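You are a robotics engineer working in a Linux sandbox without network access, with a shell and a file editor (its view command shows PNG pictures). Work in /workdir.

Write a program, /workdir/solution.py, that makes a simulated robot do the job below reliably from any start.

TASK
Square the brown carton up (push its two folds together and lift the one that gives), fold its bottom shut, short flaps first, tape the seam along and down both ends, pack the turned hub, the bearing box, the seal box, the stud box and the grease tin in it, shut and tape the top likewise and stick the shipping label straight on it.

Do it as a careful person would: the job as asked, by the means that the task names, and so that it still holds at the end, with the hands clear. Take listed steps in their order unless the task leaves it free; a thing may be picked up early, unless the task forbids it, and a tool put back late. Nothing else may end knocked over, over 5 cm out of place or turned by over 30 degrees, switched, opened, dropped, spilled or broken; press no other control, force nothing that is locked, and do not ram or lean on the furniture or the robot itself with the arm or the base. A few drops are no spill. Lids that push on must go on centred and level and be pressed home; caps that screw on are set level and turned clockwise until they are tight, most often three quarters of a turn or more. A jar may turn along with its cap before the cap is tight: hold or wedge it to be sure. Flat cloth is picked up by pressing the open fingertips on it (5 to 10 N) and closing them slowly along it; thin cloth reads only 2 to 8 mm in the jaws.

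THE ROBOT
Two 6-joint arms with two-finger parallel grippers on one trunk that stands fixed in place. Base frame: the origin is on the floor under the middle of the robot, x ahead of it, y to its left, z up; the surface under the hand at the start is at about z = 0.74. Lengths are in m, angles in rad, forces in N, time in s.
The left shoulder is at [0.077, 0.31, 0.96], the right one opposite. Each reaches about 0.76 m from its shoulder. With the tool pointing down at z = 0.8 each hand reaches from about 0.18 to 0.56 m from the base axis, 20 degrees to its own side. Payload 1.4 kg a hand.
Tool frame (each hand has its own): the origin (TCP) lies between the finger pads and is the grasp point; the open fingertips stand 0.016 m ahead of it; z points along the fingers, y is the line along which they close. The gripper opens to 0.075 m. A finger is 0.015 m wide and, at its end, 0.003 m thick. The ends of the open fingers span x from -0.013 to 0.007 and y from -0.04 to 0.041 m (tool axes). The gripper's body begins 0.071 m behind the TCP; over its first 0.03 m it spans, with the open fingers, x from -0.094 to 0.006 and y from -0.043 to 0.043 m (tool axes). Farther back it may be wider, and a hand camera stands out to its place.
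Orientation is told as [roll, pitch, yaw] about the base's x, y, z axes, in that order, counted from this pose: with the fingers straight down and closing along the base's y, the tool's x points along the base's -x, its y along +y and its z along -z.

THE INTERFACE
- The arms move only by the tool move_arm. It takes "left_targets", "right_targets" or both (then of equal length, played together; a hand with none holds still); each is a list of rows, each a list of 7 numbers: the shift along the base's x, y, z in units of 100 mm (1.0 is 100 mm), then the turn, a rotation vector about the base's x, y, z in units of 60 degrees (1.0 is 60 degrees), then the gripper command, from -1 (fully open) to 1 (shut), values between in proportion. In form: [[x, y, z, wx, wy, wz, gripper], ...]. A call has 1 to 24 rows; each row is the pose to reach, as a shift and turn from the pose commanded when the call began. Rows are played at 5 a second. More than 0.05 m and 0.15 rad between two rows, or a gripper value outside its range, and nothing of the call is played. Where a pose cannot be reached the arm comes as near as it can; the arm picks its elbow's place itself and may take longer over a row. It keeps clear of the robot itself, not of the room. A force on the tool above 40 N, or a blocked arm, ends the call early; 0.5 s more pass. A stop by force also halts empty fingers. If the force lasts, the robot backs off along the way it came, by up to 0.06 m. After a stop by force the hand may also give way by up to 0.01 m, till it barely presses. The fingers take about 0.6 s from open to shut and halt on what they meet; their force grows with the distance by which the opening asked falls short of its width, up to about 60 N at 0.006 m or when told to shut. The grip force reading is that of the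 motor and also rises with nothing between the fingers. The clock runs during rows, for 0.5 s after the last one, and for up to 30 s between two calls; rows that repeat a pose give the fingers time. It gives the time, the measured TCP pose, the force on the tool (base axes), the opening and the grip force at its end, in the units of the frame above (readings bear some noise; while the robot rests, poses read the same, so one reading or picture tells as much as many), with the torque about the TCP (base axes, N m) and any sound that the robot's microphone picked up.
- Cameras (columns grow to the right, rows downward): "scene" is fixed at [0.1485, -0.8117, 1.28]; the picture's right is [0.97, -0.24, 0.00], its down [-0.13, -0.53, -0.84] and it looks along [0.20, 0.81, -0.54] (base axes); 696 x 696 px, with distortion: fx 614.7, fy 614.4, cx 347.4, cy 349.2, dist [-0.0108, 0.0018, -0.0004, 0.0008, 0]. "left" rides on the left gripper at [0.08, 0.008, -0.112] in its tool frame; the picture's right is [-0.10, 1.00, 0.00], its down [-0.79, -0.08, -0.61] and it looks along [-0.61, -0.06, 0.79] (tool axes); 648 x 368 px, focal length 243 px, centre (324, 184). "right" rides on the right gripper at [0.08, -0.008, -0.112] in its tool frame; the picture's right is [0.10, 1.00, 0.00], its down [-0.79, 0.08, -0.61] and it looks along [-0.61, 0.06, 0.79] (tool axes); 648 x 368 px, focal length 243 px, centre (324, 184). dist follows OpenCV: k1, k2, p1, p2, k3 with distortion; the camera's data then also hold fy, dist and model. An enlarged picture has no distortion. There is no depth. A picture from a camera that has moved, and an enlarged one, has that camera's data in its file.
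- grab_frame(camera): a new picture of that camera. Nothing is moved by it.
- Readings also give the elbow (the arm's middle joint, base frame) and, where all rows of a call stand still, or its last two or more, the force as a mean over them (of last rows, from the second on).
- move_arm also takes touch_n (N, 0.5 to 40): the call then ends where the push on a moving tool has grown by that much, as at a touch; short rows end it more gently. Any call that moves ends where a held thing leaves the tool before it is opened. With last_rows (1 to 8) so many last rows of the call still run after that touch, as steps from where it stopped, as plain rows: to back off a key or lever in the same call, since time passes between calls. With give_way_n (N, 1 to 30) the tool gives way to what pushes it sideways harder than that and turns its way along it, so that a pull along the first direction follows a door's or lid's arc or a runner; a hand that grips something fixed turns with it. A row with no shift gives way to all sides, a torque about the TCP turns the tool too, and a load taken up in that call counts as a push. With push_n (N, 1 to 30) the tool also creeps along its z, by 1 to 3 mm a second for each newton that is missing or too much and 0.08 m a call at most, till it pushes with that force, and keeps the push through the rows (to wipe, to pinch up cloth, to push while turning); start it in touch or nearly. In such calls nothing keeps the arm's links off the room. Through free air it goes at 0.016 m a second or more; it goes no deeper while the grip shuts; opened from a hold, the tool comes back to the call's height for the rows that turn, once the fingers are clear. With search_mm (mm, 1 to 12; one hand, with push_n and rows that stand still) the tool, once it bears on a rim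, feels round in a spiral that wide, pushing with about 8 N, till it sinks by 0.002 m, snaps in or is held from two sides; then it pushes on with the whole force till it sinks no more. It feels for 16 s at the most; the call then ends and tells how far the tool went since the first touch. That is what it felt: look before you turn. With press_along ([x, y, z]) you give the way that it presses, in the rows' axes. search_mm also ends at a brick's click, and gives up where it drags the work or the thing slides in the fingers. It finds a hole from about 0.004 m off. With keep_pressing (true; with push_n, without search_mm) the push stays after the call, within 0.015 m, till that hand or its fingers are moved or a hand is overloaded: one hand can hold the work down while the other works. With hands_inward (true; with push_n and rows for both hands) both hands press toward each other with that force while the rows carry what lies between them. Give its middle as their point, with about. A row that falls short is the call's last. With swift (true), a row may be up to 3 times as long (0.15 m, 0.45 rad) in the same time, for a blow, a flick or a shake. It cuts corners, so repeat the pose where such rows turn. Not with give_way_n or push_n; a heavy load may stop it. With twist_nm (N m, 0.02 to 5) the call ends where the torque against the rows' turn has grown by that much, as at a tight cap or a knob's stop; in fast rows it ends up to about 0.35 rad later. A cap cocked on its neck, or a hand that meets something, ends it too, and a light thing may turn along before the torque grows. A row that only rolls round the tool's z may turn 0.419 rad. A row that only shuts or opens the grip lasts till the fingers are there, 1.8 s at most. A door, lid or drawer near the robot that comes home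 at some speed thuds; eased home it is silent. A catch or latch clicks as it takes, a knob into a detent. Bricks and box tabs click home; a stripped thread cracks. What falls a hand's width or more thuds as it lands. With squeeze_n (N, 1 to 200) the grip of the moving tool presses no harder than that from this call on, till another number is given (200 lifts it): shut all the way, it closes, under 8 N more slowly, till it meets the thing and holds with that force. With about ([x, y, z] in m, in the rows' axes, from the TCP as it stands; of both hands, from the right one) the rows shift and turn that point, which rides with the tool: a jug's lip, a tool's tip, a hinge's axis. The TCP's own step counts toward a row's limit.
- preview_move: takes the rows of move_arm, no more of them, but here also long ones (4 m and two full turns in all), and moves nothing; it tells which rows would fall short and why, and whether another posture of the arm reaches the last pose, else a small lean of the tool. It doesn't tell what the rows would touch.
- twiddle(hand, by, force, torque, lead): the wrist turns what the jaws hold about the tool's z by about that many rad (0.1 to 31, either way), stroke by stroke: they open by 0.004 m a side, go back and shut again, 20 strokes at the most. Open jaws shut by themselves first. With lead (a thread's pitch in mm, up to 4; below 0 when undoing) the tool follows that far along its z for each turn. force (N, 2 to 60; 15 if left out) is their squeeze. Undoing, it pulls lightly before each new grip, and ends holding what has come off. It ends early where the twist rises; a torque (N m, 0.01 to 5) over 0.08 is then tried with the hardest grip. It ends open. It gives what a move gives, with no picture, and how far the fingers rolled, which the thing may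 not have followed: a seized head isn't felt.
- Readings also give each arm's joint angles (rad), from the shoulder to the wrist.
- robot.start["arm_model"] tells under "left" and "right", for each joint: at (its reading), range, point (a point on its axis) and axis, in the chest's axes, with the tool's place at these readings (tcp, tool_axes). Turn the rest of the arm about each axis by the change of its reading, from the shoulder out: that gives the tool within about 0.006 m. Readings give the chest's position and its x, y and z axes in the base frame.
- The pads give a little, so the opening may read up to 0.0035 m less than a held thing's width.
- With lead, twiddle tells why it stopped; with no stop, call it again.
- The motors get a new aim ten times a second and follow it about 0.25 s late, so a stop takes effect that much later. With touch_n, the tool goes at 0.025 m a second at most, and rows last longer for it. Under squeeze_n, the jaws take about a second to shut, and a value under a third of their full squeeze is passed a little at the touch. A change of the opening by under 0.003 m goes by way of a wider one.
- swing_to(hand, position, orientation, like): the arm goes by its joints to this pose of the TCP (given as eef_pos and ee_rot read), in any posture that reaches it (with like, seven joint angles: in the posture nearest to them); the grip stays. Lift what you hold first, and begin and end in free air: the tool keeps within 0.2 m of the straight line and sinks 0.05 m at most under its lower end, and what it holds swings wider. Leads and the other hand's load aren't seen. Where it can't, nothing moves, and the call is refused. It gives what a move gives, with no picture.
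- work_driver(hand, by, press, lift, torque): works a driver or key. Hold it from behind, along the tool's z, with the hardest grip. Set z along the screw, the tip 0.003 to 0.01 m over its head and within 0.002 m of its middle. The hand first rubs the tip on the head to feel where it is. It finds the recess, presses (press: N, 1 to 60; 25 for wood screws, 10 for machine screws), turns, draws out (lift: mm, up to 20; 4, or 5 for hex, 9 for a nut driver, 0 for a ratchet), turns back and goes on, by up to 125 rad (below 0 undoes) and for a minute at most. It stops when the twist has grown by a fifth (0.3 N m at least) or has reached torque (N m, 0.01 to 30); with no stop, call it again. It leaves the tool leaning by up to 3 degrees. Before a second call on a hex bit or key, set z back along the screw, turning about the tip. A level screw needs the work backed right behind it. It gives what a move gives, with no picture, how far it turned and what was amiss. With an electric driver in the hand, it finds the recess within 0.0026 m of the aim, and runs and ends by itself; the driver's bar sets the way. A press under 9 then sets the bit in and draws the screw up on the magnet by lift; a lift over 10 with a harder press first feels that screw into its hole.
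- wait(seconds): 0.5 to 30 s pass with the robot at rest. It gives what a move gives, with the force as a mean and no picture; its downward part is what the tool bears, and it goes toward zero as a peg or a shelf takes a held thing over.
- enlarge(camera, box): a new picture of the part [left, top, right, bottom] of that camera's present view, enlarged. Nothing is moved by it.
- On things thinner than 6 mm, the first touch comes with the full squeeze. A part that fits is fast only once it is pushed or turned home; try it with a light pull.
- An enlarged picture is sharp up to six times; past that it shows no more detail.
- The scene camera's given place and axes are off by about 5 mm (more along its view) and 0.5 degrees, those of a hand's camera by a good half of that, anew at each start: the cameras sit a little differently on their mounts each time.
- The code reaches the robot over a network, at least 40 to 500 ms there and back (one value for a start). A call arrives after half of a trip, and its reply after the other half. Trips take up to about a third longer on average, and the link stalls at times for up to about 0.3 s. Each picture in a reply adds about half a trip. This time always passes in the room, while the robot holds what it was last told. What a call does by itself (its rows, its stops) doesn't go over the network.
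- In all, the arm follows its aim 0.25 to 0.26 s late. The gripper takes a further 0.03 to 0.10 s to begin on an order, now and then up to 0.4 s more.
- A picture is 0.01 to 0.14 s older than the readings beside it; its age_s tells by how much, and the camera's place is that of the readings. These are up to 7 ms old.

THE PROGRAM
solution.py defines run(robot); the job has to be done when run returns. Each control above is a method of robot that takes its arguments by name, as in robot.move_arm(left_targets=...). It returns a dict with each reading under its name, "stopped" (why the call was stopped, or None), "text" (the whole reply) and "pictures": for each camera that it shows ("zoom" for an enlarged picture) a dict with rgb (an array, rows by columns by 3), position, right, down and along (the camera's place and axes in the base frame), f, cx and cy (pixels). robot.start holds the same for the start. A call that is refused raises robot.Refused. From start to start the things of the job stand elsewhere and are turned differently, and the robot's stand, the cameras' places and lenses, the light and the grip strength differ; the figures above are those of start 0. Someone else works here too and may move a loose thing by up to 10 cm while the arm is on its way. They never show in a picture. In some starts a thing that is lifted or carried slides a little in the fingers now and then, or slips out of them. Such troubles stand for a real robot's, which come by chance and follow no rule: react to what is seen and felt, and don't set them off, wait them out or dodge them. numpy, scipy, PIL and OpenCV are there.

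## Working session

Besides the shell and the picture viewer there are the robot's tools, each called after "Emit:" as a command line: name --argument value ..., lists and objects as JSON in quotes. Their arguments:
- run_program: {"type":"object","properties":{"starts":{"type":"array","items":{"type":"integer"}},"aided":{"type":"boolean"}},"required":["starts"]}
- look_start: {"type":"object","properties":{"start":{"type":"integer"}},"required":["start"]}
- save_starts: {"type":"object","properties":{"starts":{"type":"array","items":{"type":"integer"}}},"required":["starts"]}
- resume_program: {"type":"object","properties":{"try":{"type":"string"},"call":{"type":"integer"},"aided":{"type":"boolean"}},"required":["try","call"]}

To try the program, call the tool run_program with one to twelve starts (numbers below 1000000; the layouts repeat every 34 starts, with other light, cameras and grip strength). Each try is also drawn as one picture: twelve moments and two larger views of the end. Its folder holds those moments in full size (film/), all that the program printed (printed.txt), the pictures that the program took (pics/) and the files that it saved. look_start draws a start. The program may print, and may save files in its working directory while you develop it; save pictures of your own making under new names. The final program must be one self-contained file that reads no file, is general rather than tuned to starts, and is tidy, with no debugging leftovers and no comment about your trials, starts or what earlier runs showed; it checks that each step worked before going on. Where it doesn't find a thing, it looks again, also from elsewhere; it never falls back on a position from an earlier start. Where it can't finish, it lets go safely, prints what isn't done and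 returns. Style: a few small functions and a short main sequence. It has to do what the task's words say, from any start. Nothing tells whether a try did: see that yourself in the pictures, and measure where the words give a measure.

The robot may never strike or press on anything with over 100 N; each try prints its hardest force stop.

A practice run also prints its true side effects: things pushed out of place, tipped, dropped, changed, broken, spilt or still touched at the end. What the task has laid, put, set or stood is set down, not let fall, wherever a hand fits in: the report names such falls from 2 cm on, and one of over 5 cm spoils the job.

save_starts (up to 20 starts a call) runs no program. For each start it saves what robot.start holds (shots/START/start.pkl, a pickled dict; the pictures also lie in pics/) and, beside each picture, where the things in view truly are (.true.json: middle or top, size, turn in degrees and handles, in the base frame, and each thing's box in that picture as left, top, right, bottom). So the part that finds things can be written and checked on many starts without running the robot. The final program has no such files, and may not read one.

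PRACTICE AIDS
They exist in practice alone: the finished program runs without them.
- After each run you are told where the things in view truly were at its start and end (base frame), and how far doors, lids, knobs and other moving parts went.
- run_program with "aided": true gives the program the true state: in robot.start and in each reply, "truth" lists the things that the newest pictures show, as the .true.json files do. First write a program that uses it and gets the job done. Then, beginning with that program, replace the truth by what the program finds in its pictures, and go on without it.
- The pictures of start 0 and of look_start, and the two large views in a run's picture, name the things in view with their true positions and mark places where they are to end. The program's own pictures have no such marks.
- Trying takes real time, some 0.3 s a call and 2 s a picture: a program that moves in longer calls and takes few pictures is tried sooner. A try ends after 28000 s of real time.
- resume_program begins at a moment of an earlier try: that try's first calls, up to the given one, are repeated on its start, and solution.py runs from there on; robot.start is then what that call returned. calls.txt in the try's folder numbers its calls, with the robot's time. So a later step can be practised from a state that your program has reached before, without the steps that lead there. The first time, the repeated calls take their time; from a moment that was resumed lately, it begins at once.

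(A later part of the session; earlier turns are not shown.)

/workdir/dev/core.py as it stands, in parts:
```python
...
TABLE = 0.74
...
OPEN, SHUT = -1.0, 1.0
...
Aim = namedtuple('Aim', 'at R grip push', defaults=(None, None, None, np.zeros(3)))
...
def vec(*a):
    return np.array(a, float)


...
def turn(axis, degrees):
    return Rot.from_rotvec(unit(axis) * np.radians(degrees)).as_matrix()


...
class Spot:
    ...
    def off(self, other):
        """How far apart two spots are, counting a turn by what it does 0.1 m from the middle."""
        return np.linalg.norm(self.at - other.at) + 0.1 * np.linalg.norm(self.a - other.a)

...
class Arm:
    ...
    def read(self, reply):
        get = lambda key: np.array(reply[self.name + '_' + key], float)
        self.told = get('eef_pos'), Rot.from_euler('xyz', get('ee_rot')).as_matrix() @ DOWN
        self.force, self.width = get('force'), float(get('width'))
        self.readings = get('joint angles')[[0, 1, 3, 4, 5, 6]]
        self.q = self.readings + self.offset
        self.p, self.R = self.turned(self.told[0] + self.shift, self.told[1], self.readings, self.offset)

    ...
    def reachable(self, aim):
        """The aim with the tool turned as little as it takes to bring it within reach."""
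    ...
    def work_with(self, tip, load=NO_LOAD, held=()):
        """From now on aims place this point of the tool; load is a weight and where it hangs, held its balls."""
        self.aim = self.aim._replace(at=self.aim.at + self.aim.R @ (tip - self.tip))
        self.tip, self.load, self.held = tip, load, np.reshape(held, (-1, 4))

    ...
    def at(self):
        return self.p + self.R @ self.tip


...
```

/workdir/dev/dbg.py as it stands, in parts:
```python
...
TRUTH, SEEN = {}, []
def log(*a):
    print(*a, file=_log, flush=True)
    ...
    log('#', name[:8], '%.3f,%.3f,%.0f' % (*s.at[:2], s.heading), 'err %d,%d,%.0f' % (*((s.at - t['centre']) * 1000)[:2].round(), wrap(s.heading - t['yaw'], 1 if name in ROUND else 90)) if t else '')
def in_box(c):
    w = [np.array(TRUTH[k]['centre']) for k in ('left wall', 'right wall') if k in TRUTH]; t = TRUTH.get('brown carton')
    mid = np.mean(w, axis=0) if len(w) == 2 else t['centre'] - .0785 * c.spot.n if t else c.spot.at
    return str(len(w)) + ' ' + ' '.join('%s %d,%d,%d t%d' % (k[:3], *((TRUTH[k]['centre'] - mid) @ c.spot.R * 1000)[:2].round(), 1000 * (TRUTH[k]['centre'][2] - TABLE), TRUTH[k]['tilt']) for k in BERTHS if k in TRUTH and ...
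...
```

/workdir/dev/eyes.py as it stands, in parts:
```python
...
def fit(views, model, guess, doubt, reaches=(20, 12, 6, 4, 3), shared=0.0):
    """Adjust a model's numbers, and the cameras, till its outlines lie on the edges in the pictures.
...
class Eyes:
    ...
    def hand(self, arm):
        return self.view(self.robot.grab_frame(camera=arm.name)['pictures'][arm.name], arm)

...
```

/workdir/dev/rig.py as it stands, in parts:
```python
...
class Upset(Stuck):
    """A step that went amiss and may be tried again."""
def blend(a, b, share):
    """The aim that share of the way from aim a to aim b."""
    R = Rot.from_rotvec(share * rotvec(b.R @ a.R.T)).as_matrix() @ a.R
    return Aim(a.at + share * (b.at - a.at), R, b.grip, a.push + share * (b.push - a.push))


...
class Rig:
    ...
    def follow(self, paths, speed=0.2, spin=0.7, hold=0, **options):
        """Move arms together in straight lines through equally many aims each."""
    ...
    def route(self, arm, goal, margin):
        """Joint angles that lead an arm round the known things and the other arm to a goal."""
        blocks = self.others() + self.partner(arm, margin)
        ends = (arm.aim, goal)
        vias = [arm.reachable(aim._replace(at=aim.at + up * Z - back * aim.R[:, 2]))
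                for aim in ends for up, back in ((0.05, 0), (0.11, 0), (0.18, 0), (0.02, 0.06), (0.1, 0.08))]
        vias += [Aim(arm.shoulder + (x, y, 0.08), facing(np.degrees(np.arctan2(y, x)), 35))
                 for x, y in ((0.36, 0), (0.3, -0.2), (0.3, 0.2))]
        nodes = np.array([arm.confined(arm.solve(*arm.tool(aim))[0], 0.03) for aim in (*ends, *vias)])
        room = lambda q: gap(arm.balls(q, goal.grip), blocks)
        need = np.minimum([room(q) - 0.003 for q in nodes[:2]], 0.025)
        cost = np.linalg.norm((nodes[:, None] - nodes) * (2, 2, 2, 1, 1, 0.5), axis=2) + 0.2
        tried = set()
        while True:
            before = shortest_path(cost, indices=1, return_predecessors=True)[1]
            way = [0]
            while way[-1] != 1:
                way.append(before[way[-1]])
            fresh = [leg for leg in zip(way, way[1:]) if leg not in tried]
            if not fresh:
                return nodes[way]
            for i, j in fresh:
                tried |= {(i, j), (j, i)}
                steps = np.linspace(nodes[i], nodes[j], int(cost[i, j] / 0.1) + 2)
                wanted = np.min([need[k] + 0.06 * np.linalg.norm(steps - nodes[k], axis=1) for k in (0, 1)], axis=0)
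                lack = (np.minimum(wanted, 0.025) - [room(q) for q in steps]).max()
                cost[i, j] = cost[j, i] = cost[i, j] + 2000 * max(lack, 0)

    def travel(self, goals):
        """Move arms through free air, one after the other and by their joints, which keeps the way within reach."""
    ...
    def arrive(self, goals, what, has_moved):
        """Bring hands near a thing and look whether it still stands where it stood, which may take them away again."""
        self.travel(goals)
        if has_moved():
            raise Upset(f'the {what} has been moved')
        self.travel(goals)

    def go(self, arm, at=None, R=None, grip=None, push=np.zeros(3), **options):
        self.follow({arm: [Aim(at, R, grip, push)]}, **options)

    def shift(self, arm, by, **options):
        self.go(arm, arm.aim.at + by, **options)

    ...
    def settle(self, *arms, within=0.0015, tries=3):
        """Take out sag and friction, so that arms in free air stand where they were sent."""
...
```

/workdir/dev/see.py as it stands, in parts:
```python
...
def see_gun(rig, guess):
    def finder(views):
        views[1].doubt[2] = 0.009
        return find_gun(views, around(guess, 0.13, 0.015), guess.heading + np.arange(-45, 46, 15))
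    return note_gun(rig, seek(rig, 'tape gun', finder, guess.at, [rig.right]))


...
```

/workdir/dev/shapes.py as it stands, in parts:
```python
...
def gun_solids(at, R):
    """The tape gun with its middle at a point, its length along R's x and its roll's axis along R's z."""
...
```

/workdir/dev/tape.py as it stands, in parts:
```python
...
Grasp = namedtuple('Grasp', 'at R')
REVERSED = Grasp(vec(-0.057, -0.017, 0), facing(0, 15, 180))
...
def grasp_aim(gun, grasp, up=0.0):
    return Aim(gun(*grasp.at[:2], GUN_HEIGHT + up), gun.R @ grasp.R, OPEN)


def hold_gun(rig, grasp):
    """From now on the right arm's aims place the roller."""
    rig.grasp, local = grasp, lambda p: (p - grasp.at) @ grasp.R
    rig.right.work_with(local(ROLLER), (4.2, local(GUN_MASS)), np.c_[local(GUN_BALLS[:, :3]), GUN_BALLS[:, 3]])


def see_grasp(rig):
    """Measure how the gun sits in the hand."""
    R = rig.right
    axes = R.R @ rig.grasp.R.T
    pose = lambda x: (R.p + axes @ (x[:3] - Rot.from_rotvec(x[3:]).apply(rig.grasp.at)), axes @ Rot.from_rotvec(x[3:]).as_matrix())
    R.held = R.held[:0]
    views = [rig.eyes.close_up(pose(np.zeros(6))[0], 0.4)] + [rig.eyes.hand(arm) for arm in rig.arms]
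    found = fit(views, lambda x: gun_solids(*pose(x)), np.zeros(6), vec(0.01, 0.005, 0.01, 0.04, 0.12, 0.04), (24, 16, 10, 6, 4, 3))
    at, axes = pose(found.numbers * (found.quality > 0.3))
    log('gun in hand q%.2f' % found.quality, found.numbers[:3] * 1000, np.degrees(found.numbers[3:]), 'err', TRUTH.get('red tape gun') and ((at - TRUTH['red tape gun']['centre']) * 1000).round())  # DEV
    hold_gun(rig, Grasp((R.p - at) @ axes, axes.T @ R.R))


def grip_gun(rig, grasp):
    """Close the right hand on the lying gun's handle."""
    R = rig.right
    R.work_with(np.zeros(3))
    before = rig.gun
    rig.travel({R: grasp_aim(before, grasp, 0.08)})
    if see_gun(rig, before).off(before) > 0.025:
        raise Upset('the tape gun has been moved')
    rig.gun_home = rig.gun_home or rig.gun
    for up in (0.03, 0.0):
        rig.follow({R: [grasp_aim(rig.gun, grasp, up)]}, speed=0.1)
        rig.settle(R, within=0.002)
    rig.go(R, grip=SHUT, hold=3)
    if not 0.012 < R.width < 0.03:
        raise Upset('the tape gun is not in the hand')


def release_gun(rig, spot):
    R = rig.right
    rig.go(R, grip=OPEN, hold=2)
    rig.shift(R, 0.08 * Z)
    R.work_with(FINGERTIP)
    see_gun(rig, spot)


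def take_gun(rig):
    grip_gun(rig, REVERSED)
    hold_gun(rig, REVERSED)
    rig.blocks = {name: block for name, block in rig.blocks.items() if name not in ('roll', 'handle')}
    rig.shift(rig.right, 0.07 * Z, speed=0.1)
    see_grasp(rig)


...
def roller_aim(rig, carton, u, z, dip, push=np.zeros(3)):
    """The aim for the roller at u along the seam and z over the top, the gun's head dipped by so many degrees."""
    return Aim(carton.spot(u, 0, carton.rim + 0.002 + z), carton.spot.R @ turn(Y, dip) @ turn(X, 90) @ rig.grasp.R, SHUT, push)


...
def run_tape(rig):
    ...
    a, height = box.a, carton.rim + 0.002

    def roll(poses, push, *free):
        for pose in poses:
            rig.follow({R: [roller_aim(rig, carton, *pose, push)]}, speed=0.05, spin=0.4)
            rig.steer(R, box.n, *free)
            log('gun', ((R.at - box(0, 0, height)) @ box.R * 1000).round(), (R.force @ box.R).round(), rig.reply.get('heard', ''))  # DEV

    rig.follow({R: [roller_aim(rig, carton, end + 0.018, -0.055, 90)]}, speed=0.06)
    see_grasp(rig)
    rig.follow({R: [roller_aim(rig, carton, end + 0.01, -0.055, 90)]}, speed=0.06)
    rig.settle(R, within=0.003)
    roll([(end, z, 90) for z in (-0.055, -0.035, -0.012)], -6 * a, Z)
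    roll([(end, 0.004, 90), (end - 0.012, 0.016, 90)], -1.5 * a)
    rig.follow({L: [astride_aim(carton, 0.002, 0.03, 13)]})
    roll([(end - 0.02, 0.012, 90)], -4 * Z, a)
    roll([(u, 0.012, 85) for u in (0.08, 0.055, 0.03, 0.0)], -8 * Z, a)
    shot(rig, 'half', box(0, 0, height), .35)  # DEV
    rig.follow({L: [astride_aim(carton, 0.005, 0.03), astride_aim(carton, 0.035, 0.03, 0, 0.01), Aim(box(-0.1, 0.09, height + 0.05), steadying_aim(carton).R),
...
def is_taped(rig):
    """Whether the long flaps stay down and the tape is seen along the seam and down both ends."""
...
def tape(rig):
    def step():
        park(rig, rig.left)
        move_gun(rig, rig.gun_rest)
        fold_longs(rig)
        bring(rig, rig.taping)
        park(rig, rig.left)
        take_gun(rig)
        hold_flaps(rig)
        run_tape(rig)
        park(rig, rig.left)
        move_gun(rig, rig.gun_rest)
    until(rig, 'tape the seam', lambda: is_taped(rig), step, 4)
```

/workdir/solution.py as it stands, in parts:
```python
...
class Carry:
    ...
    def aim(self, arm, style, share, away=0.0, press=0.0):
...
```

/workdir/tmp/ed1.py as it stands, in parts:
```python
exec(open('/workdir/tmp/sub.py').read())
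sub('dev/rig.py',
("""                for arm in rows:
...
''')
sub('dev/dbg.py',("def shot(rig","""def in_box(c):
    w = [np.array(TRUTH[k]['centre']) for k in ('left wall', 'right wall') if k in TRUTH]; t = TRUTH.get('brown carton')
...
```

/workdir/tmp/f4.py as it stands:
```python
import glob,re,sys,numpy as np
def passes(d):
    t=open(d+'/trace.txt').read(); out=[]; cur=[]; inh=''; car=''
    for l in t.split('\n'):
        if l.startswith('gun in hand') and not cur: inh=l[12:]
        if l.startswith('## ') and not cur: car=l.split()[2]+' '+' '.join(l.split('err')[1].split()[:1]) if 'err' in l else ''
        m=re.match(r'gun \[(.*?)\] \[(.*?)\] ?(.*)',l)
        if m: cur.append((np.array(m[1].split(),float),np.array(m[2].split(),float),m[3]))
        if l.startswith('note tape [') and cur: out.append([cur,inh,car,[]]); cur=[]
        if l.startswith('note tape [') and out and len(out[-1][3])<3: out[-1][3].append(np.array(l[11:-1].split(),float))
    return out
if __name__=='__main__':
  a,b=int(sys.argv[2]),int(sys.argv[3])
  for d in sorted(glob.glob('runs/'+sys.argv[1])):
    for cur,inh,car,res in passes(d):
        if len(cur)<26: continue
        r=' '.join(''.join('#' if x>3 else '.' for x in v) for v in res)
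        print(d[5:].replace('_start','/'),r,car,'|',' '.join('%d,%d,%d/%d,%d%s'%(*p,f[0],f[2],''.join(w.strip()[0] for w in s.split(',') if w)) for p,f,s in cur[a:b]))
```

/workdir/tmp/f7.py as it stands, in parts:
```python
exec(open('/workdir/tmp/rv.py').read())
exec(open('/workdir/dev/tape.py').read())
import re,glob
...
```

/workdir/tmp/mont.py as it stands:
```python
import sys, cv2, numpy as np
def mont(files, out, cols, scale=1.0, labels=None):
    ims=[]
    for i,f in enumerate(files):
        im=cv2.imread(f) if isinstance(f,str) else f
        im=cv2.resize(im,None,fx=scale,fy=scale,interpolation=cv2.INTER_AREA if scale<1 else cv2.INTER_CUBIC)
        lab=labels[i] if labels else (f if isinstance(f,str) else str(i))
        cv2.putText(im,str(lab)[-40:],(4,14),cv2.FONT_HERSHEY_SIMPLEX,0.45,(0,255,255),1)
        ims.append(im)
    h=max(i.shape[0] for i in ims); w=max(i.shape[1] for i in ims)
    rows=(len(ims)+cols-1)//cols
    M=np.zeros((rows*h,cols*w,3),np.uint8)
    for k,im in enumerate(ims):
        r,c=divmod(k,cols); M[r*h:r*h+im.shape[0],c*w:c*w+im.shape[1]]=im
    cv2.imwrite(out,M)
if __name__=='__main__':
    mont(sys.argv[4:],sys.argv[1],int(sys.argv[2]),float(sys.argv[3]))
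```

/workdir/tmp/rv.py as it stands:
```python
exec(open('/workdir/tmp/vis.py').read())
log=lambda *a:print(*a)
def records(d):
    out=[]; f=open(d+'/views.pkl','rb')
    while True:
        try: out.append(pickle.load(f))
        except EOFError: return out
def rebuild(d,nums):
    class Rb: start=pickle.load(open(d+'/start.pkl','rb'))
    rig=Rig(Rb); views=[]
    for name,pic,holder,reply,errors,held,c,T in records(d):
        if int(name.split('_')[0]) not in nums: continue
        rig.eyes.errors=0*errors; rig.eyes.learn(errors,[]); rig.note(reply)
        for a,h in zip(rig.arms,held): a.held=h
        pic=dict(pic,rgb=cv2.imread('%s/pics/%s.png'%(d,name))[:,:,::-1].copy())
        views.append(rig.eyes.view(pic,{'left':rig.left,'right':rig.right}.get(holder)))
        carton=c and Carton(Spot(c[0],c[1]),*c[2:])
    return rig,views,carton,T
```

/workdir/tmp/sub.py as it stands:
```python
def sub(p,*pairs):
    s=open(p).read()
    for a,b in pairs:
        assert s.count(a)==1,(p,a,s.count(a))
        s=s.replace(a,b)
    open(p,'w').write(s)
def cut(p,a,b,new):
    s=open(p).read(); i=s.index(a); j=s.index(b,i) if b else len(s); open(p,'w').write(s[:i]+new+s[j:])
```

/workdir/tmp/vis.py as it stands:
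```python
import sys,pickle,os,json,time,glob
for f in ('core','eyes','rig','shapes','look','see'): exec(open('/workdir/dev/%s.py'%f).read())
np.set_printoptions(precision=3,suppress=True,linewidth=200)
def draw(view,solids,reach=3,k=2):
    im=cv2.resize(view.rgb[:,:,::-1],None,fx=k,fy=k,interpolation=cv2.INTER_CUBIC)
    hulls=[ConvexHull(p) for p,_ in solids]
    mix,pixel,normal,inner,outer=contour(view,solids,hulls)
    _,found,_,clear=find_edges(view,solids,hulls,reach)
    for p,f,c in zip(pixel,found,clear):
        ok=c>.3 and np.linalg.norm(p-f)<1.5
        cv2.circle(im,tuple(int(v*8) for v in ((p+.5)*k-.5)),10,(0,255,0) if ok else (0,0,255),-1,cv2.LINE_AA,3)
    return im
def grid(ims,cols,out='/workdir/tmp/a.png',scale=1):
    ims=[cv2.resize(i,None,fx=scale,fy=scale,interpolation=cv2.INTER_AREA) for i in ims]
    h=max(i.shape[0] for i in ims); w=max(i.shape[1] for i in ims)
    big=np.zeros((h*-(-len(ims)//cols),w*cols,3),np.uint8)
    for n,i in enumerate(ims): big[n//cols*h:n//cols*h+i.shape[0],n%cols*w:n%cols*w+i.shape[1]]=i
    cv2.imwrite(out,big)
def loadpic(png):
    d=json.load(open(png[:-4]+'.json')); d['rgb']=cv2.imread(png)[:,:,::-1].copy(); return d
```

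```bash
cd /workdir; cat tmp/off.py tmp/c1.py tmp/p2.py tmp/g4.py; cat sum.sh at.sh
```

```text
import sys,pickle,os,json,time,glob
for f in ('core','eyes','rig','shapes','look','see')+tuple(os.environ.get('PARTS','box tape goods label plan').split()): exec(open('/workdir/dev/%s.py'%f).read())
np.set_printoptions(precision=3,suppress=True,linewidth=200)
log=check_carton=check_spot=lambda *a:None
def wrap(d,p): return (d+p/2)%p-p/2
EDGES=[.22,.22,.37,.32,.27,.32,.32,.27,.32,.22,.27,.27,.27,.22,.22,.32,.22,.32,.27,.22,.32,.22,.32,.27,.32,.32,.27,.27,.32,.32,.32,.27,.27,.27]
import re,collections
KNOWN={}
for _d in sorted(glob.glob('/workdir/runs/0[5-9]*_start*')):
    try: _m=re.findall(r'^table \[(.*)\] \[(.*)\]',open(_d+'/trace.txt').read(),re.M)
    except OSError: continue
    if _m: KNOWN[int(_d.split('start')[1])%34]=[float(x) for x in (_m[-1][0]+' '+_m[-1][1]).split()]
for _i,_v in KNOWN.items(): EDGES[_i]=_v[0]
def truth(i):
    T={}
    for c in ('scene','left','right'): T.update({v['name']:v for v in json.load(open('/workdir/shots/%d/pics/000_%s.true.json'%(i,c)))['things']})
    for d in glob.glob('/workdir/runs/047_start%d/survey.pkl'%(i+34)): T.update(pickle.load(open(d,'rb'))[2])
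    return T
def layout(i):
    st=pickle.load(open('/workdir/shots/%d/start.pkl'%i,'rb'))
    class Rb: start=st
    rig=Rig(Rb); T=truth(i); rig.goods={}; e=EDGES[i]
    if 'brown carton' in T: c=T['brown carton']; base=Spot(c['centre'],c['yaw'])
    else:
        c=T['brown carton back wall']['centre']; base=Spot((c[0],c[1]+.15),-90)
    note_carton(rig,flat_carton(base))
    g=T.get('red tape gun'); note_gun(rig,Spot(g['centre'],g['yaw']) if g else Spot((base.at[0]+.04,base.at[1]-.39),5)); rig.gun_home=rig.gun
    l=T['shipping label']; note_label(rig,Spot(l['centre'],wrap(l['yaw']+90,180)))
    for k in GOODS:
        if k in T: note_good(rig,k,Spot(T[k]['centre'],T[k]['yaw']))
    rig.low,rig.high=vec(e,-.95),vec(e+(.34 if i==0 else .38 if i==10 else .42),.35)
    if i in KNOWN: rig.high=vec(*KNOWN[i][2:])
    rig.blocks['table'] = Block(vec(rig.low[0] + 0.4, 0, TABLE - 0.1), np.eye(3), vec(0.4, 1, 0.1))
    rig.blocks['leaflet'] = Block(vec(rig.high[0] + 0.145, 0, TABLE + 0.1), turn(Y, 20), vec(0.1, 1, 0.18))
    return rig
exec(open('/workdir/tmp/off.py').read())
def ck(start,name):
    fs=sorted(glob.glob('/workdir/ckpt/%d_*.pkl'%start),key=os.path.getmtime)
    for f in fs[::-1]:
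        n,state,errors,arms,start0=pickle.load(open(f,'rb'))
        if n==name: break
    class Rb: start=start0
    rig=Rig(Rb); rig.eyes.learn(errors,[])
    for n,v in state.items(): setattr(rig,n,thaw(v))
    for a,d in zip(rig.arms,arms): vars(a).update({n:thaw(v) for n,v in d.items()})
    return rig
def thaw(v):
    return {k: thaw(x) for k, x in v.items()} if isinstance(v, dict) else v[1] if v[0] == 'v' else Spot(*v[1:]) if v[0] == 'Spot' else tuple(map(thaw, v[1:])) if v[0] == 'T' else globals()[v[0]](*map(thaw, v[1:]))
exec(open('tmp/off.py').read())
import multiprocessing as mp
def one(i):
    global log
    out=[]; log=lambda *a: out.append(' '.join(map(str,a)))
    rig=layout(i); t=time.time()
    rig.rest=gun_rest(rig); note_gun(rig,rig.rest); out.clear()
    zones=plan_stations(rig)
    pickle.dump(([(s.at,s.heading) for s in (rig.rest,rig.opening,rig.folding,rig.taping)],[tuple(z) for z in zones]),open('tmp/plan_%d.pkl'%i,'wb'))
    for k in GOODS: rig.blocks.pop(k,None)
    note_carton(rig,both_ends_up(rig.taping)[1].bent(range(4),90)); s,e=labelling_station(rig)
    return '%d %.2f %s lab %.2f,%.2f,%.0f e%.2f %.0fs'%(i,rig.low[0],' '.join(out)[5:],*s.at[:2],s.heading,e,time.time()-t) if s.off(rig.taping)>.001 or e<.06 else '%d %.2f %s %.0fs'%(i,rig.low[0],' '.join(out)[5:],time.time()-t)
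if __name__=='__main__':
    ids=list(map(int,sys.argv[1:])) or range(34)
    with mp.Pool(2) as p:
        for r in p.imap(one,ids): print(r.replace('0.','.'),flush=True)
exec(open('tmp/off.py').read())
import multiprocessing as mp
def one(i):
    global log, take_good, set_down, slide_good, put_good, see_carton, until
    out=[]; log=lambda *a: None
    rig=layout(i); t=time.time()
    st,zones=pickle.load(open('tmp/plan_%d.pkl'%i,'rb')); rest,rig.opening,rig.folding,rig.taping=[Spot(*s) for s in st]; zones=[Block(*z) for z in zones]
    note_gun(rig,rest)
    def take_good(rig,arm,name,spot,lean):
        rig.cur=name; out.append('%s%s%d%s'%(name[:2],arm.name[0].upper(),lean,'' if name in ROUND else 's%d'%wrap(spot.heading-rig.goods[name].heading,90)))
    def set_down(rig,arm,place=None): note_good(rig,rig.cur,place); out[-1]+='>%d,%d'%tuple(place.at[:2]*100)
    def slide_good(rig,name):
        (arm,faced,goal),ease=slide_way(rig,name); out.append('%sSLIDE%s l%d e%.2f>%d,%d'%(name[:2],arm.name[0],np.degrees(np.arccos(-faced[2,2])),ease,*goal.at[:2]*100))
        if ease<0: raise Stuck(name)
        note_good(rig,name,goal)
    try:
        stow(rig,zones); out.append('| %.0fs |'%(time.time()-t)); t=time.time()
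        note_carton(rig,both_ends_up(rig.folding)[1].bent((1,3),-30))
        for name in BERTHS:
            for k in range(5):
                if hand_over(rig,rig.right,name,[BERTHS[name].lean]): break
            else: out.append('FAIL')
            del rig.goods[name], rig.blocks[name]
    except Stuck as e: out.append('STUCK %s'%e)
    return '%d %.2f %s %.0fs'%(i,rig.low[0],' '.join(out),time.time()-t)
if __name__=='__main__':
    with mp.Pool(2) as p:
        for r in p.imap(one,list(map(int,sys.argv[1:])) or range(34)): print(r,flush=True)
#!/bin/bash
# sum.sh starts...: compact trace of the last run of each start
cd /workdir; for s in "$@"; do d=$(ls -d runs/*start$s | tail -1); echo "--- $d"; grep -E "${G:-^(#|=|carry|fold|gun|lip|hook|note|shot|carton s|flat q|table|plan)|reach|heard|force|blocked|left the}" $d/trace.txt | grep -vE "${V:-^$}" | sed -E 's/hand out of reach, approached as far as the arm can://; s/np.float64//g' | cut -c1-${W:-150} | tail -${T:-200}; tail -${P:-3} $d/printed.txt | cut -c1-200; done
#!/bin/bash
# at.sh run_dir_prefix : call numbers of checkpoints
cd /workdir; for d in runs/$1*; do echo -n "$(basename $d): "; grep "^=====" $d/trace.txt | while read a n t r; do t=${t#t=}; awk -v t=$t -v n=$n '$4=="wait" && ($2-t)^2<0.01 {printf "%s=%s ", n, $1}' $d/calls.txt; done; echo; done
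```

```bash
cd /workdir; export OMP_NUM_THREADS=1; sed -e 's/^            f=fit(\[view\], lambda s: gun_solids.*$/            f=max((fit([view], lambda s: gun_solids(*pose(x0+(s[0],0,0,0,s[1],0))), vec(0,p0), vec(0.006, 0.15), (24, 16, 10, 6, 4, 3)) for p0 in (0,.15,.3,-.15,-.3)),key=lambda f:f.quality)/' tmp/f7.py > tmp/f8.py; time timeout 500 python3 tmp/f8.py '064_start1[78]*' 2>&1 | cut -c1-230; grep -n "gun in hand" runs/064_start185/trace.txt runs/064_start175/trace.txt | cut -c1-170
```

```text
171 ref q0.62 [1. 1. 6.] [-0.2 -0.4  0.2] :: T0.4 q0.61 u0 p-0.5 | T0.5 q0.61 u-0 p3.4 | T0.8 q0.56 u2 p-1.5 | T0.4 q0.64 u-0 p-0.2 | T0.3 q0.64 u-0 p-1.3 | T0.8 q0.54 u3 p-1.6 | T-0.4 q0.64 u0 p0.7 | 
175 ref q0.63 [ 3. -0.  9.] [-0.  -2.   1.8] :: T0.3 q0.63 u0 p-0.3 | T5.6 q0.55 u-2 p6.8 | T4.4 q0.68 u1 p4.9 | T0.3 q0.67 u-0 p0.8 | T5.4 q0.58 u-1 p7.2 | T9.3 q0.50 u3 p7.3 | T-0.1 q0.63 u-1 p-0.5 | 
181 ref q0.69 [0. 0. 6.] [-0.1 -0.1 -0. ] :: T0.4 q0.71 u-0 p0.3 | T0.4 q0.66 u0 p-1.6 | T-0.1 q0.65 u1 p0.2 | T0.0 q0.69 u-0 p0.5 | T-0.1 q0.60 u-0 p0.2 | T0.7 q0.68 u0 p0.8 | 
183 ref q0.71 [1. 3. 7.] [-0.2  1.5 -0.3] :: T0.2 q0.59 u-0 p0.1 | T0.7 q0.61 u0 p0.3 | 
185 ref q0.49 [ 8.  0. -4.] [-0.1  0.1  0.3] :: T17.4 q0.52 u-1 p-10.8 | T17.1 q0.49 u-6 p20.0 | T17.3 q0.54 u-4 p12.5 | T0.4 q0.21 u0 p14.3 | T0.2 q0.65 u2 p-8.0 | T0.7 q0.71 u4 p-8.5 | T0.1 q0.58 u3 p-15.1 | 
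188 ref q0.65 [ 1. -0.  7.] [ 0.3 -2.2  2.1] :: T0.0 q0.65 u0 p-0.5 | 
189 ref q0.59 [ 3. -1.  5.] [ 0.2 -2.3  1.9] :: T0.5 q0.58 u0 p-0.3 | T0.6 q0.62 u-0 p-0.7 | T1.1 q0.56 u0 p0.1 | T0.1 q0.60 u-0 p-0.6 | T0.4 q0.64 u0 p-0.5 | T0.7 q0.57 u0 p-0.5 | T0.7 q0.51 u-1 p-1.7 | 
runs/064_start185/trace.txt:300:gun in hand q0.59 [  3.92   -0.117 -21.095] [-1.184  0.128  0.157] err [ 0. -2. 15.]
runs/064_start185/trace.txt:313:gun in hand q0.58 [ 8.234  4.511 10.904] [ 0.473 13.937 -0.454] err [ 2. -1.  5.]
runs/064_start185/trace.txt:392:gun in hand q0.68 [ -3.533  -2.679 -10.484] [ 0.683 -4.209  0.754] err [-2.  2.  8.]
runs/064_start185/trace.txt:427:gun in hand q0.69 [ 2.312  3.238 -9.225] [ 0.495 -4.16   1.423] err [  0. -10.  11.]
runs/064_start185/trace.txt:442:gun in hand q0.57 [14.271 -2.373  8.941] [-0.91 -1.64 -0.25] err [1. 2. 3.]
runs/064_start185/trace.txt:519:gun in hand q0.71 [-5.213 -0.359 -3.141] [ 0.136 -1.195 -0.604] err [1. 2. 8.]
runs/064_start185/trace.txt:567:gun in hand q0.73 [4.321 0.344 1.206] [ 0.077 -6.853  0.752] err [-2.  0.  7.]
runs/064_start185/trace.txt:582:gun in hand q0.57 [7.136 0.627 6.379] [0.93  2.105 1.257] err [1. 1. 4.]
runs/064_start185/trace.txt:659:gun in hand q0.70 [-5.904 -0.157 -3.174] [ 0.041  0.291 -1.156] err [-1.  1.  9.]
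runs/064_start175/trace.txt:482:gun in hand q0.56 [ 3.258 -3.415  6.274] [-0.241 -2.658  0.904] err [ 1. -7.  7.]
runs/064_start175/trace.txt:496:gun in hand q0.48 [ 1.381  4.359 -1.427] [0.795 1.739 0.612] err [ 2. -1.  1.]
runs/064_start175/trace.txt:574:gun in hand q0.60 [ 1.146 -4.222 -1.842] [-0.228 -0.969 -0.515] err [ 5. -6.  8.]
runs/064_start175/trace.txt:634:gun in hand q0.58 [ 3.56  -4.104  5.431] [-0.077 -2.764  1.023] err [ 3. -7.  7.]
runs/064_start175/trace.txt:648:gun in hand q0.53 [ 2.15   3.415 -0.169] [-0.131  1.228  0.799] err [-0. -1.  0.]
runs/064_start175/trace.txt:728:gun in hand q0.47 [ 1.209 -2.344 -4.001] [-0.419  2.327 -0.863] err [ 4. -4.  9.]
runs/064_start175/trace.txt:762:gun in hand q0.57 [ 1.893 -4.039  4.216] [-0.434 -2.832  0.74 ] err [ 3. -6.  7.]
runs/064_start175/trace.txt:775:gun in hand q0.49 [ 2.086  3.135 -0.589] [0.342 1.21  0.892] err [-0. -1.  0.]
runs/064_start175/trace.txt:854:gun in hand q0.56 [ 1.921 -2.521 -5.387] [-0.305  0.213 -0.288] err [ 5. -5.  9.]
runs/064_start175/trace.txt:888:gun in hand q0.58 [ 2.98  -4.251  6.077] [-0.073 -2.486  0.88 ] err [ 3. -6.  7.]
runs/064_start175/trace.txt:903:gun in hand q0.53 [1.539 3.763 1.976] [-0.378  0.308  0.98 ] err [ 0. -1. -0.]
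runs/064_start175/trace.txt:983:gun in hand q0.56 [ 0.476 -4.035 -3.092] [ 0.103 -0.098 -0.326] err [ 5. -6.  9.]
real	0m14.895s
user	0m14.568s
sys	0m0.203s
```

```bash
cd /workdir; cat > tmp/f9.py <<'E'
exec(open('/workdir/tmp/rv.py').read())
import glob
out=[]
for d in sorted(glob.glob('runs/'+sys.argv[1])):
    recs=records(d)
    for i,r in enumerate(recs[:-2]):
        if r[0].endswith('zoom') and recs[i+1][2]=='left' and recs[i+2][2]=='right' and len(r[5][1])==0 and 0.018<r[3]['right_width']<.026 and 'red tape gun' in recs[i+2][-1]:
            out.append(d+'/pics/'+recs[i+2][0]+'.png')
print(' '.join(out[:int(sys.argv[2])]))
E
python3 tmp/mont.py tmp/m.png 3 0.7 $(python3 tmp/f9.py '064_start175' 6) $(python3 tmp/f9.py '064_start185' 3)
```

```text
(no output)
```

View /workdir/tmp/m.png

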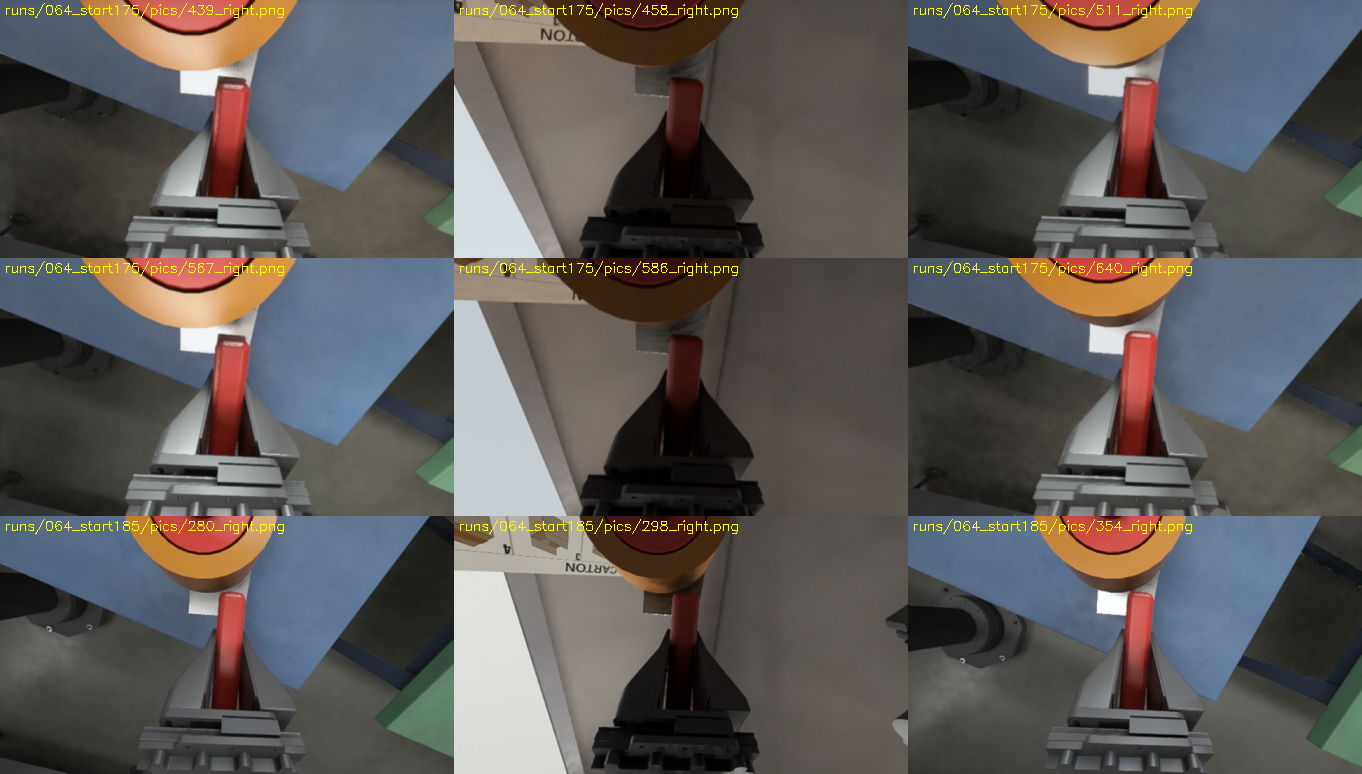

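```bash
cd /workdir; cat tmp/f5.py; python3 tmp/f5.py '06[34]_*' | cut -c1-200
```

```text
import pickle,glob,re,sys,numpy as np
sys.path.insert(0,'tmp')
from f4 import passes
def records(d):
    out={}; f=open(d+'/views.pkl','rb')
    while True:
        try: r=pickle.load(f); out[r[0]]=r
        except EOFError: return out
for d in sorted(glob.glob('runs/'+sys.argv[1])):
    t=open(d+'/trace.txt').read(); R=records(d); P=[p for p in passes(d) if len(p[0])>=26]
    shots={k:[x for x in re.findall(r'^shot (\d+) %s'%k,t,re.M)] for k in ('half','steady','finish')}
    hands=re.findall(r'^gun in hand q(\S+) \[.*?\] \[(.*?)\]',t,re.M)
    for i,p in enumerate(P):
        out=[]
        for k in shots:
            if i>=len(shots[k]): continue
            n=shots[k][i]; key=[x for x in R if x.startswith(n) and x.endswith('zoom')]
            key=[x for x in key if len(x.split('_')[0])==(3 if i<3 or d[-3:]!='175' else 4)] or key
            T=R[key[0]][-1]; g=T.get('red tape gun'); c=T.get('brown carton')
            if not g or not c: out.append(k+' -'); continue
            v=np.array(g['centre'])-g['handles'][0]; y=np.radians(c['yaw']); a=np.array([np.cos(y),np.sin(y),0]); a*=np.sign(a[0]); n_=np.cross([0,0,1],a)
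            out.append('%s tilt %d yaw %d lat %.1f dip %.0f'%(k,g['tilt'],(g['yaw']-c['yaw']+90)%180-90,np.degrees(np.arcsin(v@n_/np.linalg.norm(v))),np.degrees(np.arctan2(-v[2],v@a))+10.2))
        r=' '.join(''.join('#' if x>3 else '.' for x in v) for v in p[3])
        print(d[-3:],r,' | '.join(out))
139 ########## ### #.. half tilt 92 yaw 21 lat 2.0 dip 84 | steady tilt 90 yaw 3 lat 3.6 dip 24 | finish tilt 92 yaw 6 lat 4.4 dip 32
144 ########## ### ### half tilt 93 yaw 48 lat 2.9 dip 87 | steady tilt 90 yaw 4 lat 3.9 dip 25 | finish tilt 92 yaw 4 lat 3.7 dip 32
144 ########## ### ### half tilt 0 yaw 40 lat 50.8 dip 10 | steady tilt 0 yaw 40 lat 50.8 dip 10 | finish tilt 0 yaw 40 lat 50.8 dip 10
171 #####...## ### ... half tilt 94 yaw 42 lat 3.2 dip 85 | steady tilt 91 yaw 5 lat 5.3 dip 24 | finish tilt 93 yaw 7 lat 5.1 dip 32
171 #######.## ### ... half tilt 94 yaw 46 lat 3.7 dip 86 | steady tilt 92 yaw 6 lat 5.0 dip 25 | finish tilt 94 yaw 7 lat 5.6 dip 33
171 ########## ### ... half tilt 94 yaw 43 lat 3.4 dip 86 | steady tilt 91 yaw 6 lat 5.5 dip 24 | finish tilt 93 yaw 8 lat 6.2 dip 33
171 ########## ### #.. half tilt 93 yaw 30 lat 2.5 dip 85 | steady tilt 90 yaw 4 lat 4.1 dip 24 | finish tilt 93 yaw 5 lat 4.4 dip 32
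175 ########## ### ... half tilt 96 yaw 43 lat 5.5 dip 83 | steady tilt 91 yaw 7 lat 7.1 dip 23 | finish tilt 93 yaw 10 lat 8.3 dip 31
175 ########## ### ... half tilt 96 yaw 52 lat 5.9 dip 85 | steady tilt 91 yaw 7 lat 6.8 dip 24 | finish tilt 94 yaw 10 lat 8.5 dip 31
175 ########## ### ... half tilt 97 yaw 52 lat 6.6 dip 84 | steady tilt 92 yaw 8 lat 7.3 dip 24 | finish tilt 94 yaw 11 lat 9.5 dip 31
175 ########## ### ### half tilt 93 yaw 29 lat 2.3 dip 85 | steady tilt 91 yaw 4 lat 3.4 dip 24 | finish tilt 91 yaw 5 lat 4.3 dip 31
181 ########## ### ### half tilt 92 yaw 16 lat 1.3 dip 84 | steady tilt 91 yaw 4 lat 3.2 dip 24 | finish tilt 93 yaw 5 lat 3.4 dip 32
181 ########## ### ### half tilt 92 yaw 18 lat 2.1 dip 82 | steady tilt 91 yaw 5 lat 4.8 dip 23 | finish tilt 93 yaw 8 lat 6.2 dip 33
183 ########## ### ### half tilt 89 yaw -10 lat -1.4 dip 84 | steady tilt 90 yaw -1 lat -1.4 dip 24 | finish tilt 91 yaw 0 lat -0.4 dip 32
185 ########## ### ... half tilt 93 yaw 18 lat 2.4 dip 81 | steady tilt 90 yaw 4 lat 3.4 dip 22 | finish tilt 91 yaw 3 lat 2.5 dip 27
185 ########## ### ### half tilt 95 yaw 41 lat 4.4 dip 85 | steady tilt 90 yaw 5 lat 4.9 dip 24 | finish tilt 89 yaw 3 lat 3.4 dip 29
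189 ########## ### #.. half tilt 93 yaw 35 lat 3.6 dip 85 | steady tilt 91 yaw 5 lat 5.1 dip 25 | finish tilt 93 yaw 8 lat 6.3 dip 33
189 ########## ### #.. half tilt 93 yaw 34 lat 3.6 dip 85 | steady tilt 91 yaw 5 lat 5.1 dip 25 | finish tilt 93 yaw 7 lat 5.8 dip 32
189 ########## ### #.. half tilt 92 yaw 24 lat 2.3 dip 85 | steady tilt 90 yaw 4 lat 3.7 dip 25 | finish tilt 92 yaw 6 lat 5.8 dip 32
189 ########## ### #.. half tilt 93 yaw 31 lat 3.1 dip 84 | steady tilt 91 yaw 4 lat 4.1 dip 25 | finish tilt 92 yaw 6 lat 6.0 dip 33
190 ########## ### ### half tilt 93 yaw 25 lat 3.0 dip 83 | steady tilt 91 yaw 5 lat 4.3 dip 22 | finish tilt 94 yaw 8 lat 6.2 dip 33
193 ########## ### ### half tilt 93 yaw 35 lat 2.4 dip 86 | steady tilt 90 yaw 4 lat 4.0 dip 25 | finish tilt 91 yaw 4 lat 3.4 dip 31
```

```bash
cd /workdir; cat > tmp/ed2.py <<'E'
exec(open('/workdir/tmp/sub.py').read())
cut('dev/tape.py','def see_grasp(rig):','def release_gun(rig, spot):','''def fit_grasp(rig, guesses, doubt):
    """The gun's shift and turn in the right hand as that hand's camera has it; the first of the guesses is favoured."""
    R = rig.right
    R.held, axes = R.held[:0], R.R @ REVERSED.R.T
    view = rig.eyes.hand(R)
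    view.doubt[:] = 1e-4

    def solids(x):
        turned = axes @ Rot.from_rotvec(x[3:]).as_matrix()
        return gun_solids(R.p + axes @ x[:3] - turned @ REVERSED.at, turned)
    fits = [fit([view], solids, guess, doubt, (24, 16, 10, 6, 4, 3)) for guess in guesses]
    log('gun in hand', *('q%.2f %.1f' % (f.quality, np.degrees(f.numbers[4])) for f in fits), (fits[0].numbers[:3] * 1000).round(), true_pitch(axes))  # DEV
    return max(fits, key=lambda found: found.quality + 0.05 * (found is fits[0])).numbers


def see_grasp(rig):
    """Allow for how far the gun has slid in the fingers since it was gripped; gives the degrees by which it has turned."""
    first, last = rig.gun_seen
    last = fit_grasp(rig, [last] + [first + pitch * np.eye(6)[4] for pitch in (-0.15, 0.15, 0.3)], vec(0.006, 1e-5, 1e-5, 1e-4, 0.15, 1e-4))
    rig.gun_seen, back = (first, last), turn(Y, -np.degrees(last[4] - first[4]))
    hold_gun(rig, Grasp(REVERSED.at - back @ (last - first)[:3], back @ REVERSED.R))
    return np.degrees(last[4] - first[4])


def grip_gun(rig, grasp):
    """Close the right hand on the lying gun's handle."""
    R, before = rig.right, rig.gun
    R.work_with(np.zeros(3))
    rig.travel({R: grasp_aim(before, grasp, 0.08)})
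    if see_gun(rig, before).off(before) > 0.025:
        raise Upset('the tape gun has been moved')
    rig.gun_home = rig.gun_home or rig.gun
    rig.travel({R: grasp_aim(rig.gun, grasp, 0.08)}) if R.aim.at[2] > TABLE + 0.15 else None
    for up in (0.03, 0.0):
        rig.follow({R: [grasp_aim(rig.gun, grasp, up)]}, speed=0.1)
        rig.settle(R, within=0.002)
    rig.go(R, grip=SHUT, hold=3)
    if not 0.012 < R.width < 0.03:
        raise Upset('the tape gun is not in the hand')


''')
sub('dev/tape.py',
('''    rig.travel({R: grasp_aim(before, grasp, 0.08)})
    if see_gun(rig, before).off(before) > 0.025:
        raise Upset('the tape gun has been moved')
    rig.gun_home = rig.gun_home or rig.gun
    rig.travel({R: grasp_aim(rig.gun, grasp, 0.08)}) if R.aim.at[2] > TABLE + 0.15 else None
''','''    rig.arrive({R: grasp_aim(before, grasp, 0.08)}, 'tape gun', lambda: see_gun(rig, before).off(before) > 0.025)
    rig.gun_home = rig.gun_home or rig.gun
'''),
('''    grip_gun(rig, REVERSED)
    hold_gun(rig, REVERSED)
''','''    grip_gun(rig, REVERSED)
    rig.gun_seen = (fit_grasp(rig, [np.zeros(6)], vec(0.006, 0.004, 0.008, 0.03, 0.04, 0.03)),) * 2
    hold_gun(rig, REVERSED)
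'''),
('''    rig.shift(rig.right, 0.07 * Z, speed=0.1)
    see_grasp(rig)
''','''    rig.shift(rig.right, 0.05 * Z, speed=0.1)
    check_grasp(rig)
'''),
('''def grip_gun(rig, grasp):''','''def check_grasp(rig):
    if abs(see_grasp(rig)) > 8:
        raise Upset('the tape gun has slid in the hand')


def grip_gun(rig, grasp):'''),
('''    rig.follow({R: [roller_aim(rig, carton, end + 0.018, -0.055, 90)]}, speed=0.06)
    see_grasp(rig)
''','''    rig.follow({R: [roller_aim(rig, carton, end + 0.018, -0.055, 90)]}, speed=0.06)
    check_grasp(rig)
'''),
("lambda: is_taped(rig), step, 4)","lambda: is_taped(rig), step, 6)"))
sub('dev/dbg.py',('def in_box(c):','''def true_pitch(axes):
    g = TRUTH.get('red tape gun')
    if g:
        v = (np.array(g['centre']) - g['handles'][0]) @ axes
        return 'T%.1f' % -np.degrees(np.arctan2(v[2], v[0]))
def in_box(c):'''))
sub('dev/rig.py',('''        vias += [Aim(arm.shoulder''','''        midway = blend(*ends, 0.5)
        vias += [arm.reachable(midway._replace(at=midway.at + up * Z)) for up in (0.03, 0.08)]
        vias += [Aim(arm.shoulder'''))
E
python3 tmp/ed2.py; cat tmp/sub.py; sed -n 20,75p dev/tape.py
```

```text
def sub(p,*pairs):
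    s=open(p).read()
    for a,b in pairs:
        assert s.count(a)==1,(p,a,s.count(a))
        s=s.replace(a,b)
    open(p,'w').write(s)
def cut(p,a,b,new):
    s=open(p).read(); i=s.index(a); j=s.index(b,i) if b else len(s); open(p,'w').write(s[:i]+new+s[j:])
    rig.grasp, local = grasp, lambda p: (p - grasp.at) @ grasp.R
    rig.right.work_with(local(ROLLER), (4.2, local(GUN_MASS)), np.c_[local(GUN_BALLS[:, :3]), GUN_BALLS[:, 3]])


def fit_grasp(rig, guesses, doubt):
    """The gun's shift and turn in the right hand as that hand's camera has it; the first of the guesses is favoured."""
    R = rig.right
    R.held, axes = R.held[:0], R.R @ REVERSED.R.T
    view = rig.eyes.hand(R)
    view.doubt[:] = 1e-4

    def solids(x):
        turned = axes @ Rot.from_rotvec(x[3:]).as_matrix()
        return gun_solids(R.p + axes @ x[:3] - turned @ REVERSED.at, turned)
    fits = [fit([view], solids, guess, doubt, (24, 16, 10, 6, 4, 3)) for guess in guesses]
    log('gun in hand', *('q%.2f %.1f' % (f.quality, np.degrees(f.numbers[4])) for f in fits), (fits[0].numbers[:3] * 1000).round(), true_pitch(axes))  # DEV
    return max(fits, key=lambda found: found.quality + 0.05 * (found is fits[0])).numbers


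def see_grasp(rig):
    """Allow for how far the gun has slid in the fingers since it was gripped; gives the degrees by which it has turned."""
    first, last = rig.gun_seen
    last = fit_grasp(rig, [last] + [first + pitch * np.eye(6)[4] for pitch in (-0.15, 0.15, 0.3)], vec(0.006, 1e-5, 1e-5, 1e-4, 0.15, 1e-4))
    rig.gun_seen, back = (first, last), turn(Y, -np.degrees(last[4] - first[4]))
    hold_gun(rig, Grasp(REVERSED.at - back @ (last - first)[:3], back @ REVERSED.R))
    return np.degrees(last[4] - first[4])


def check_grasp(rig):
    if abs(see_grasp(rig)) > 8:
        raise Upset('the tape gun has slid in the hand')


def grip_gun(rig, grasp):
    """Close the right hand on the lying gun's handle."""
    R, before = rig.right, rig.gun
    R.work_with(np.zeros(3))
    rig.arrive({R: grasp_aim(before, grasp, 0.08)}, 'tape gun', lambda: see_gun(rig, before).off(before) > 0.025)
    rig.gun_home = rig.gun_home or rig.gun
    for up in (0.03, 0.0):
        rig.follow({R: [grasp_aim(rig.gun, grasp, up)]}, speed=0.1)
        rig.settle(R, within=0.002)
    rig.go(R, grip=SHUT, hold=3)
    if not 0.012 < R.width < 0.03:
        raise Upset('the tape gun is not in the hand')


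def release_gun(rig, spot):
    R = rig.right
    rig.go(R, grip=OPEN, hold=2)
    rig.shift(R, 0.08 * Z)
    R.work_with(FINGERTIP)
    see_gun(rig, spot)


def take_gun(rig):
```

```bash
cd /workdir; export OMP_NUM_THREADS=1; cat > tmp/f10.py <<'E'
exec(open('/workdir/tmp/rv.py').read())
exec(open('/workdir/dev/tape.py').read())
import re,glob
A=[]
for d in sorted(glob.glob('runs/'+sys.argv[1])):
    recs=records(d); done=0
    for i,r in enumerate(recs[:-2]):
        if r[0].endswith('zoom') and recs[i+1][2]=='left' and recs[i+2][2]=='right' and len(r[5][1])==0 and 0.018<r[3]['right_width']<.026 and 'red tape gun' in recs[i+2][-1]:
            nums=[int(x[0].split('_')[0]) for x in recs[i:i+3]]
            if len(set(nums))<3 or max(nums)>=999: continue
            rig,views,c,T=rebuild(d,nums); R=rig.right
            axes=R.R@REVERSED.R.T
            if axes[2,0]>-.8: continue
            g=recs[i+2][-1]['red tape gun']; v=(np.array(g['centre'])-g['handles'][0])@axes; p=-np.degrees(np.arctan2(v[2],v[0]))
            if abs(p)>3: continue
            at=R.p-axes@REVERSED.at
            f=fit(views,lambda x: gun_solids(x,axes),at,vec(.007,.007,.007),(24,16,10,6,4,3))
            cn=c.spot.n
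            e0,e1=(at-g['centre'])@axes*1000,(f.numbers-g['centre'])@axes*1000; A.append(np.r_[e0,e1])
            print(d[-3:],'p%.1f'%p,e0.round(),e1.round(),'q%.2f'%f.quality); done+=1
            if done>=2: break
print(np.mean(A,0).round(1),np.std(A,0).round(1))
E
timeout 500 python3 tmp/f10.py '06[234]_*' 2>&1 | cut -c1-230
```

```text
102 p0.3 [ -9.  -3. -14.] [-7.  2. -8.] q0.36
102 p0.6 [ -9.  -4. -12.] [-9.  1. -4.] q0.34
104 p-0.1 [-6.  5. -8.] [-4.  4. -4.] q0.48
104 p0.3 [-8.  4. -7.] [-5.  3. -4.] q0.48
108 p0.6 [-7.  6. -5.] [-5.  6.  1.] q0.42
119 p0.7 [ -5.   0. -11.] [-3.  2. -5.] q0.39
139 p0.4 [-3.  3. -5.] [-4.  4. -4.] q0.48
144 p0.6 [-9.  2. -9.] [-4.  5. -4.] q0.40
171 p0.5 [ -8.   2. -10.] [-5.  5. -4.] q0.45
171 p0.3 [ -7.   2. -10.] [-5.  5. -4.] q0.46
175 p2.2 [-4. -0. -9.] [-3.  1. -2.] q0.42
181 p0.4 [-3.  5. -2.] [-2.  4.  2.] q0.56
181 p-0.1 [-3.  6. -2.] [-2.  4.  3.] q0.59
183 p0.7 [-3.  3. -3.] [-1.  4. -1.] q0.43
185 p0.2 [-18.  -3.  -9.] [-13.  -0.  -9.] q0.37
185 p0.1 [-13.  -3. -15.] [-13.  -1. -10.] q0.34
189 p0.6 [-4.  3. -3.] [-2.  6.  4.] q0.57
189 p0.4 [-5.  3. -4.] [-2.  6.  3.] q0.57
190 p-0.1 [-6.  8. -2.] [-6.  8.  2.] q0.44
193 p0.7 [-14.  -2.  -9.] [-14.   0.  -8.] q0.25
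[-7.2  1.8 -7.5 -5.3  3.5 -2.9] [4.1 3.4 3.9 3.8 2.2 4. ]
```

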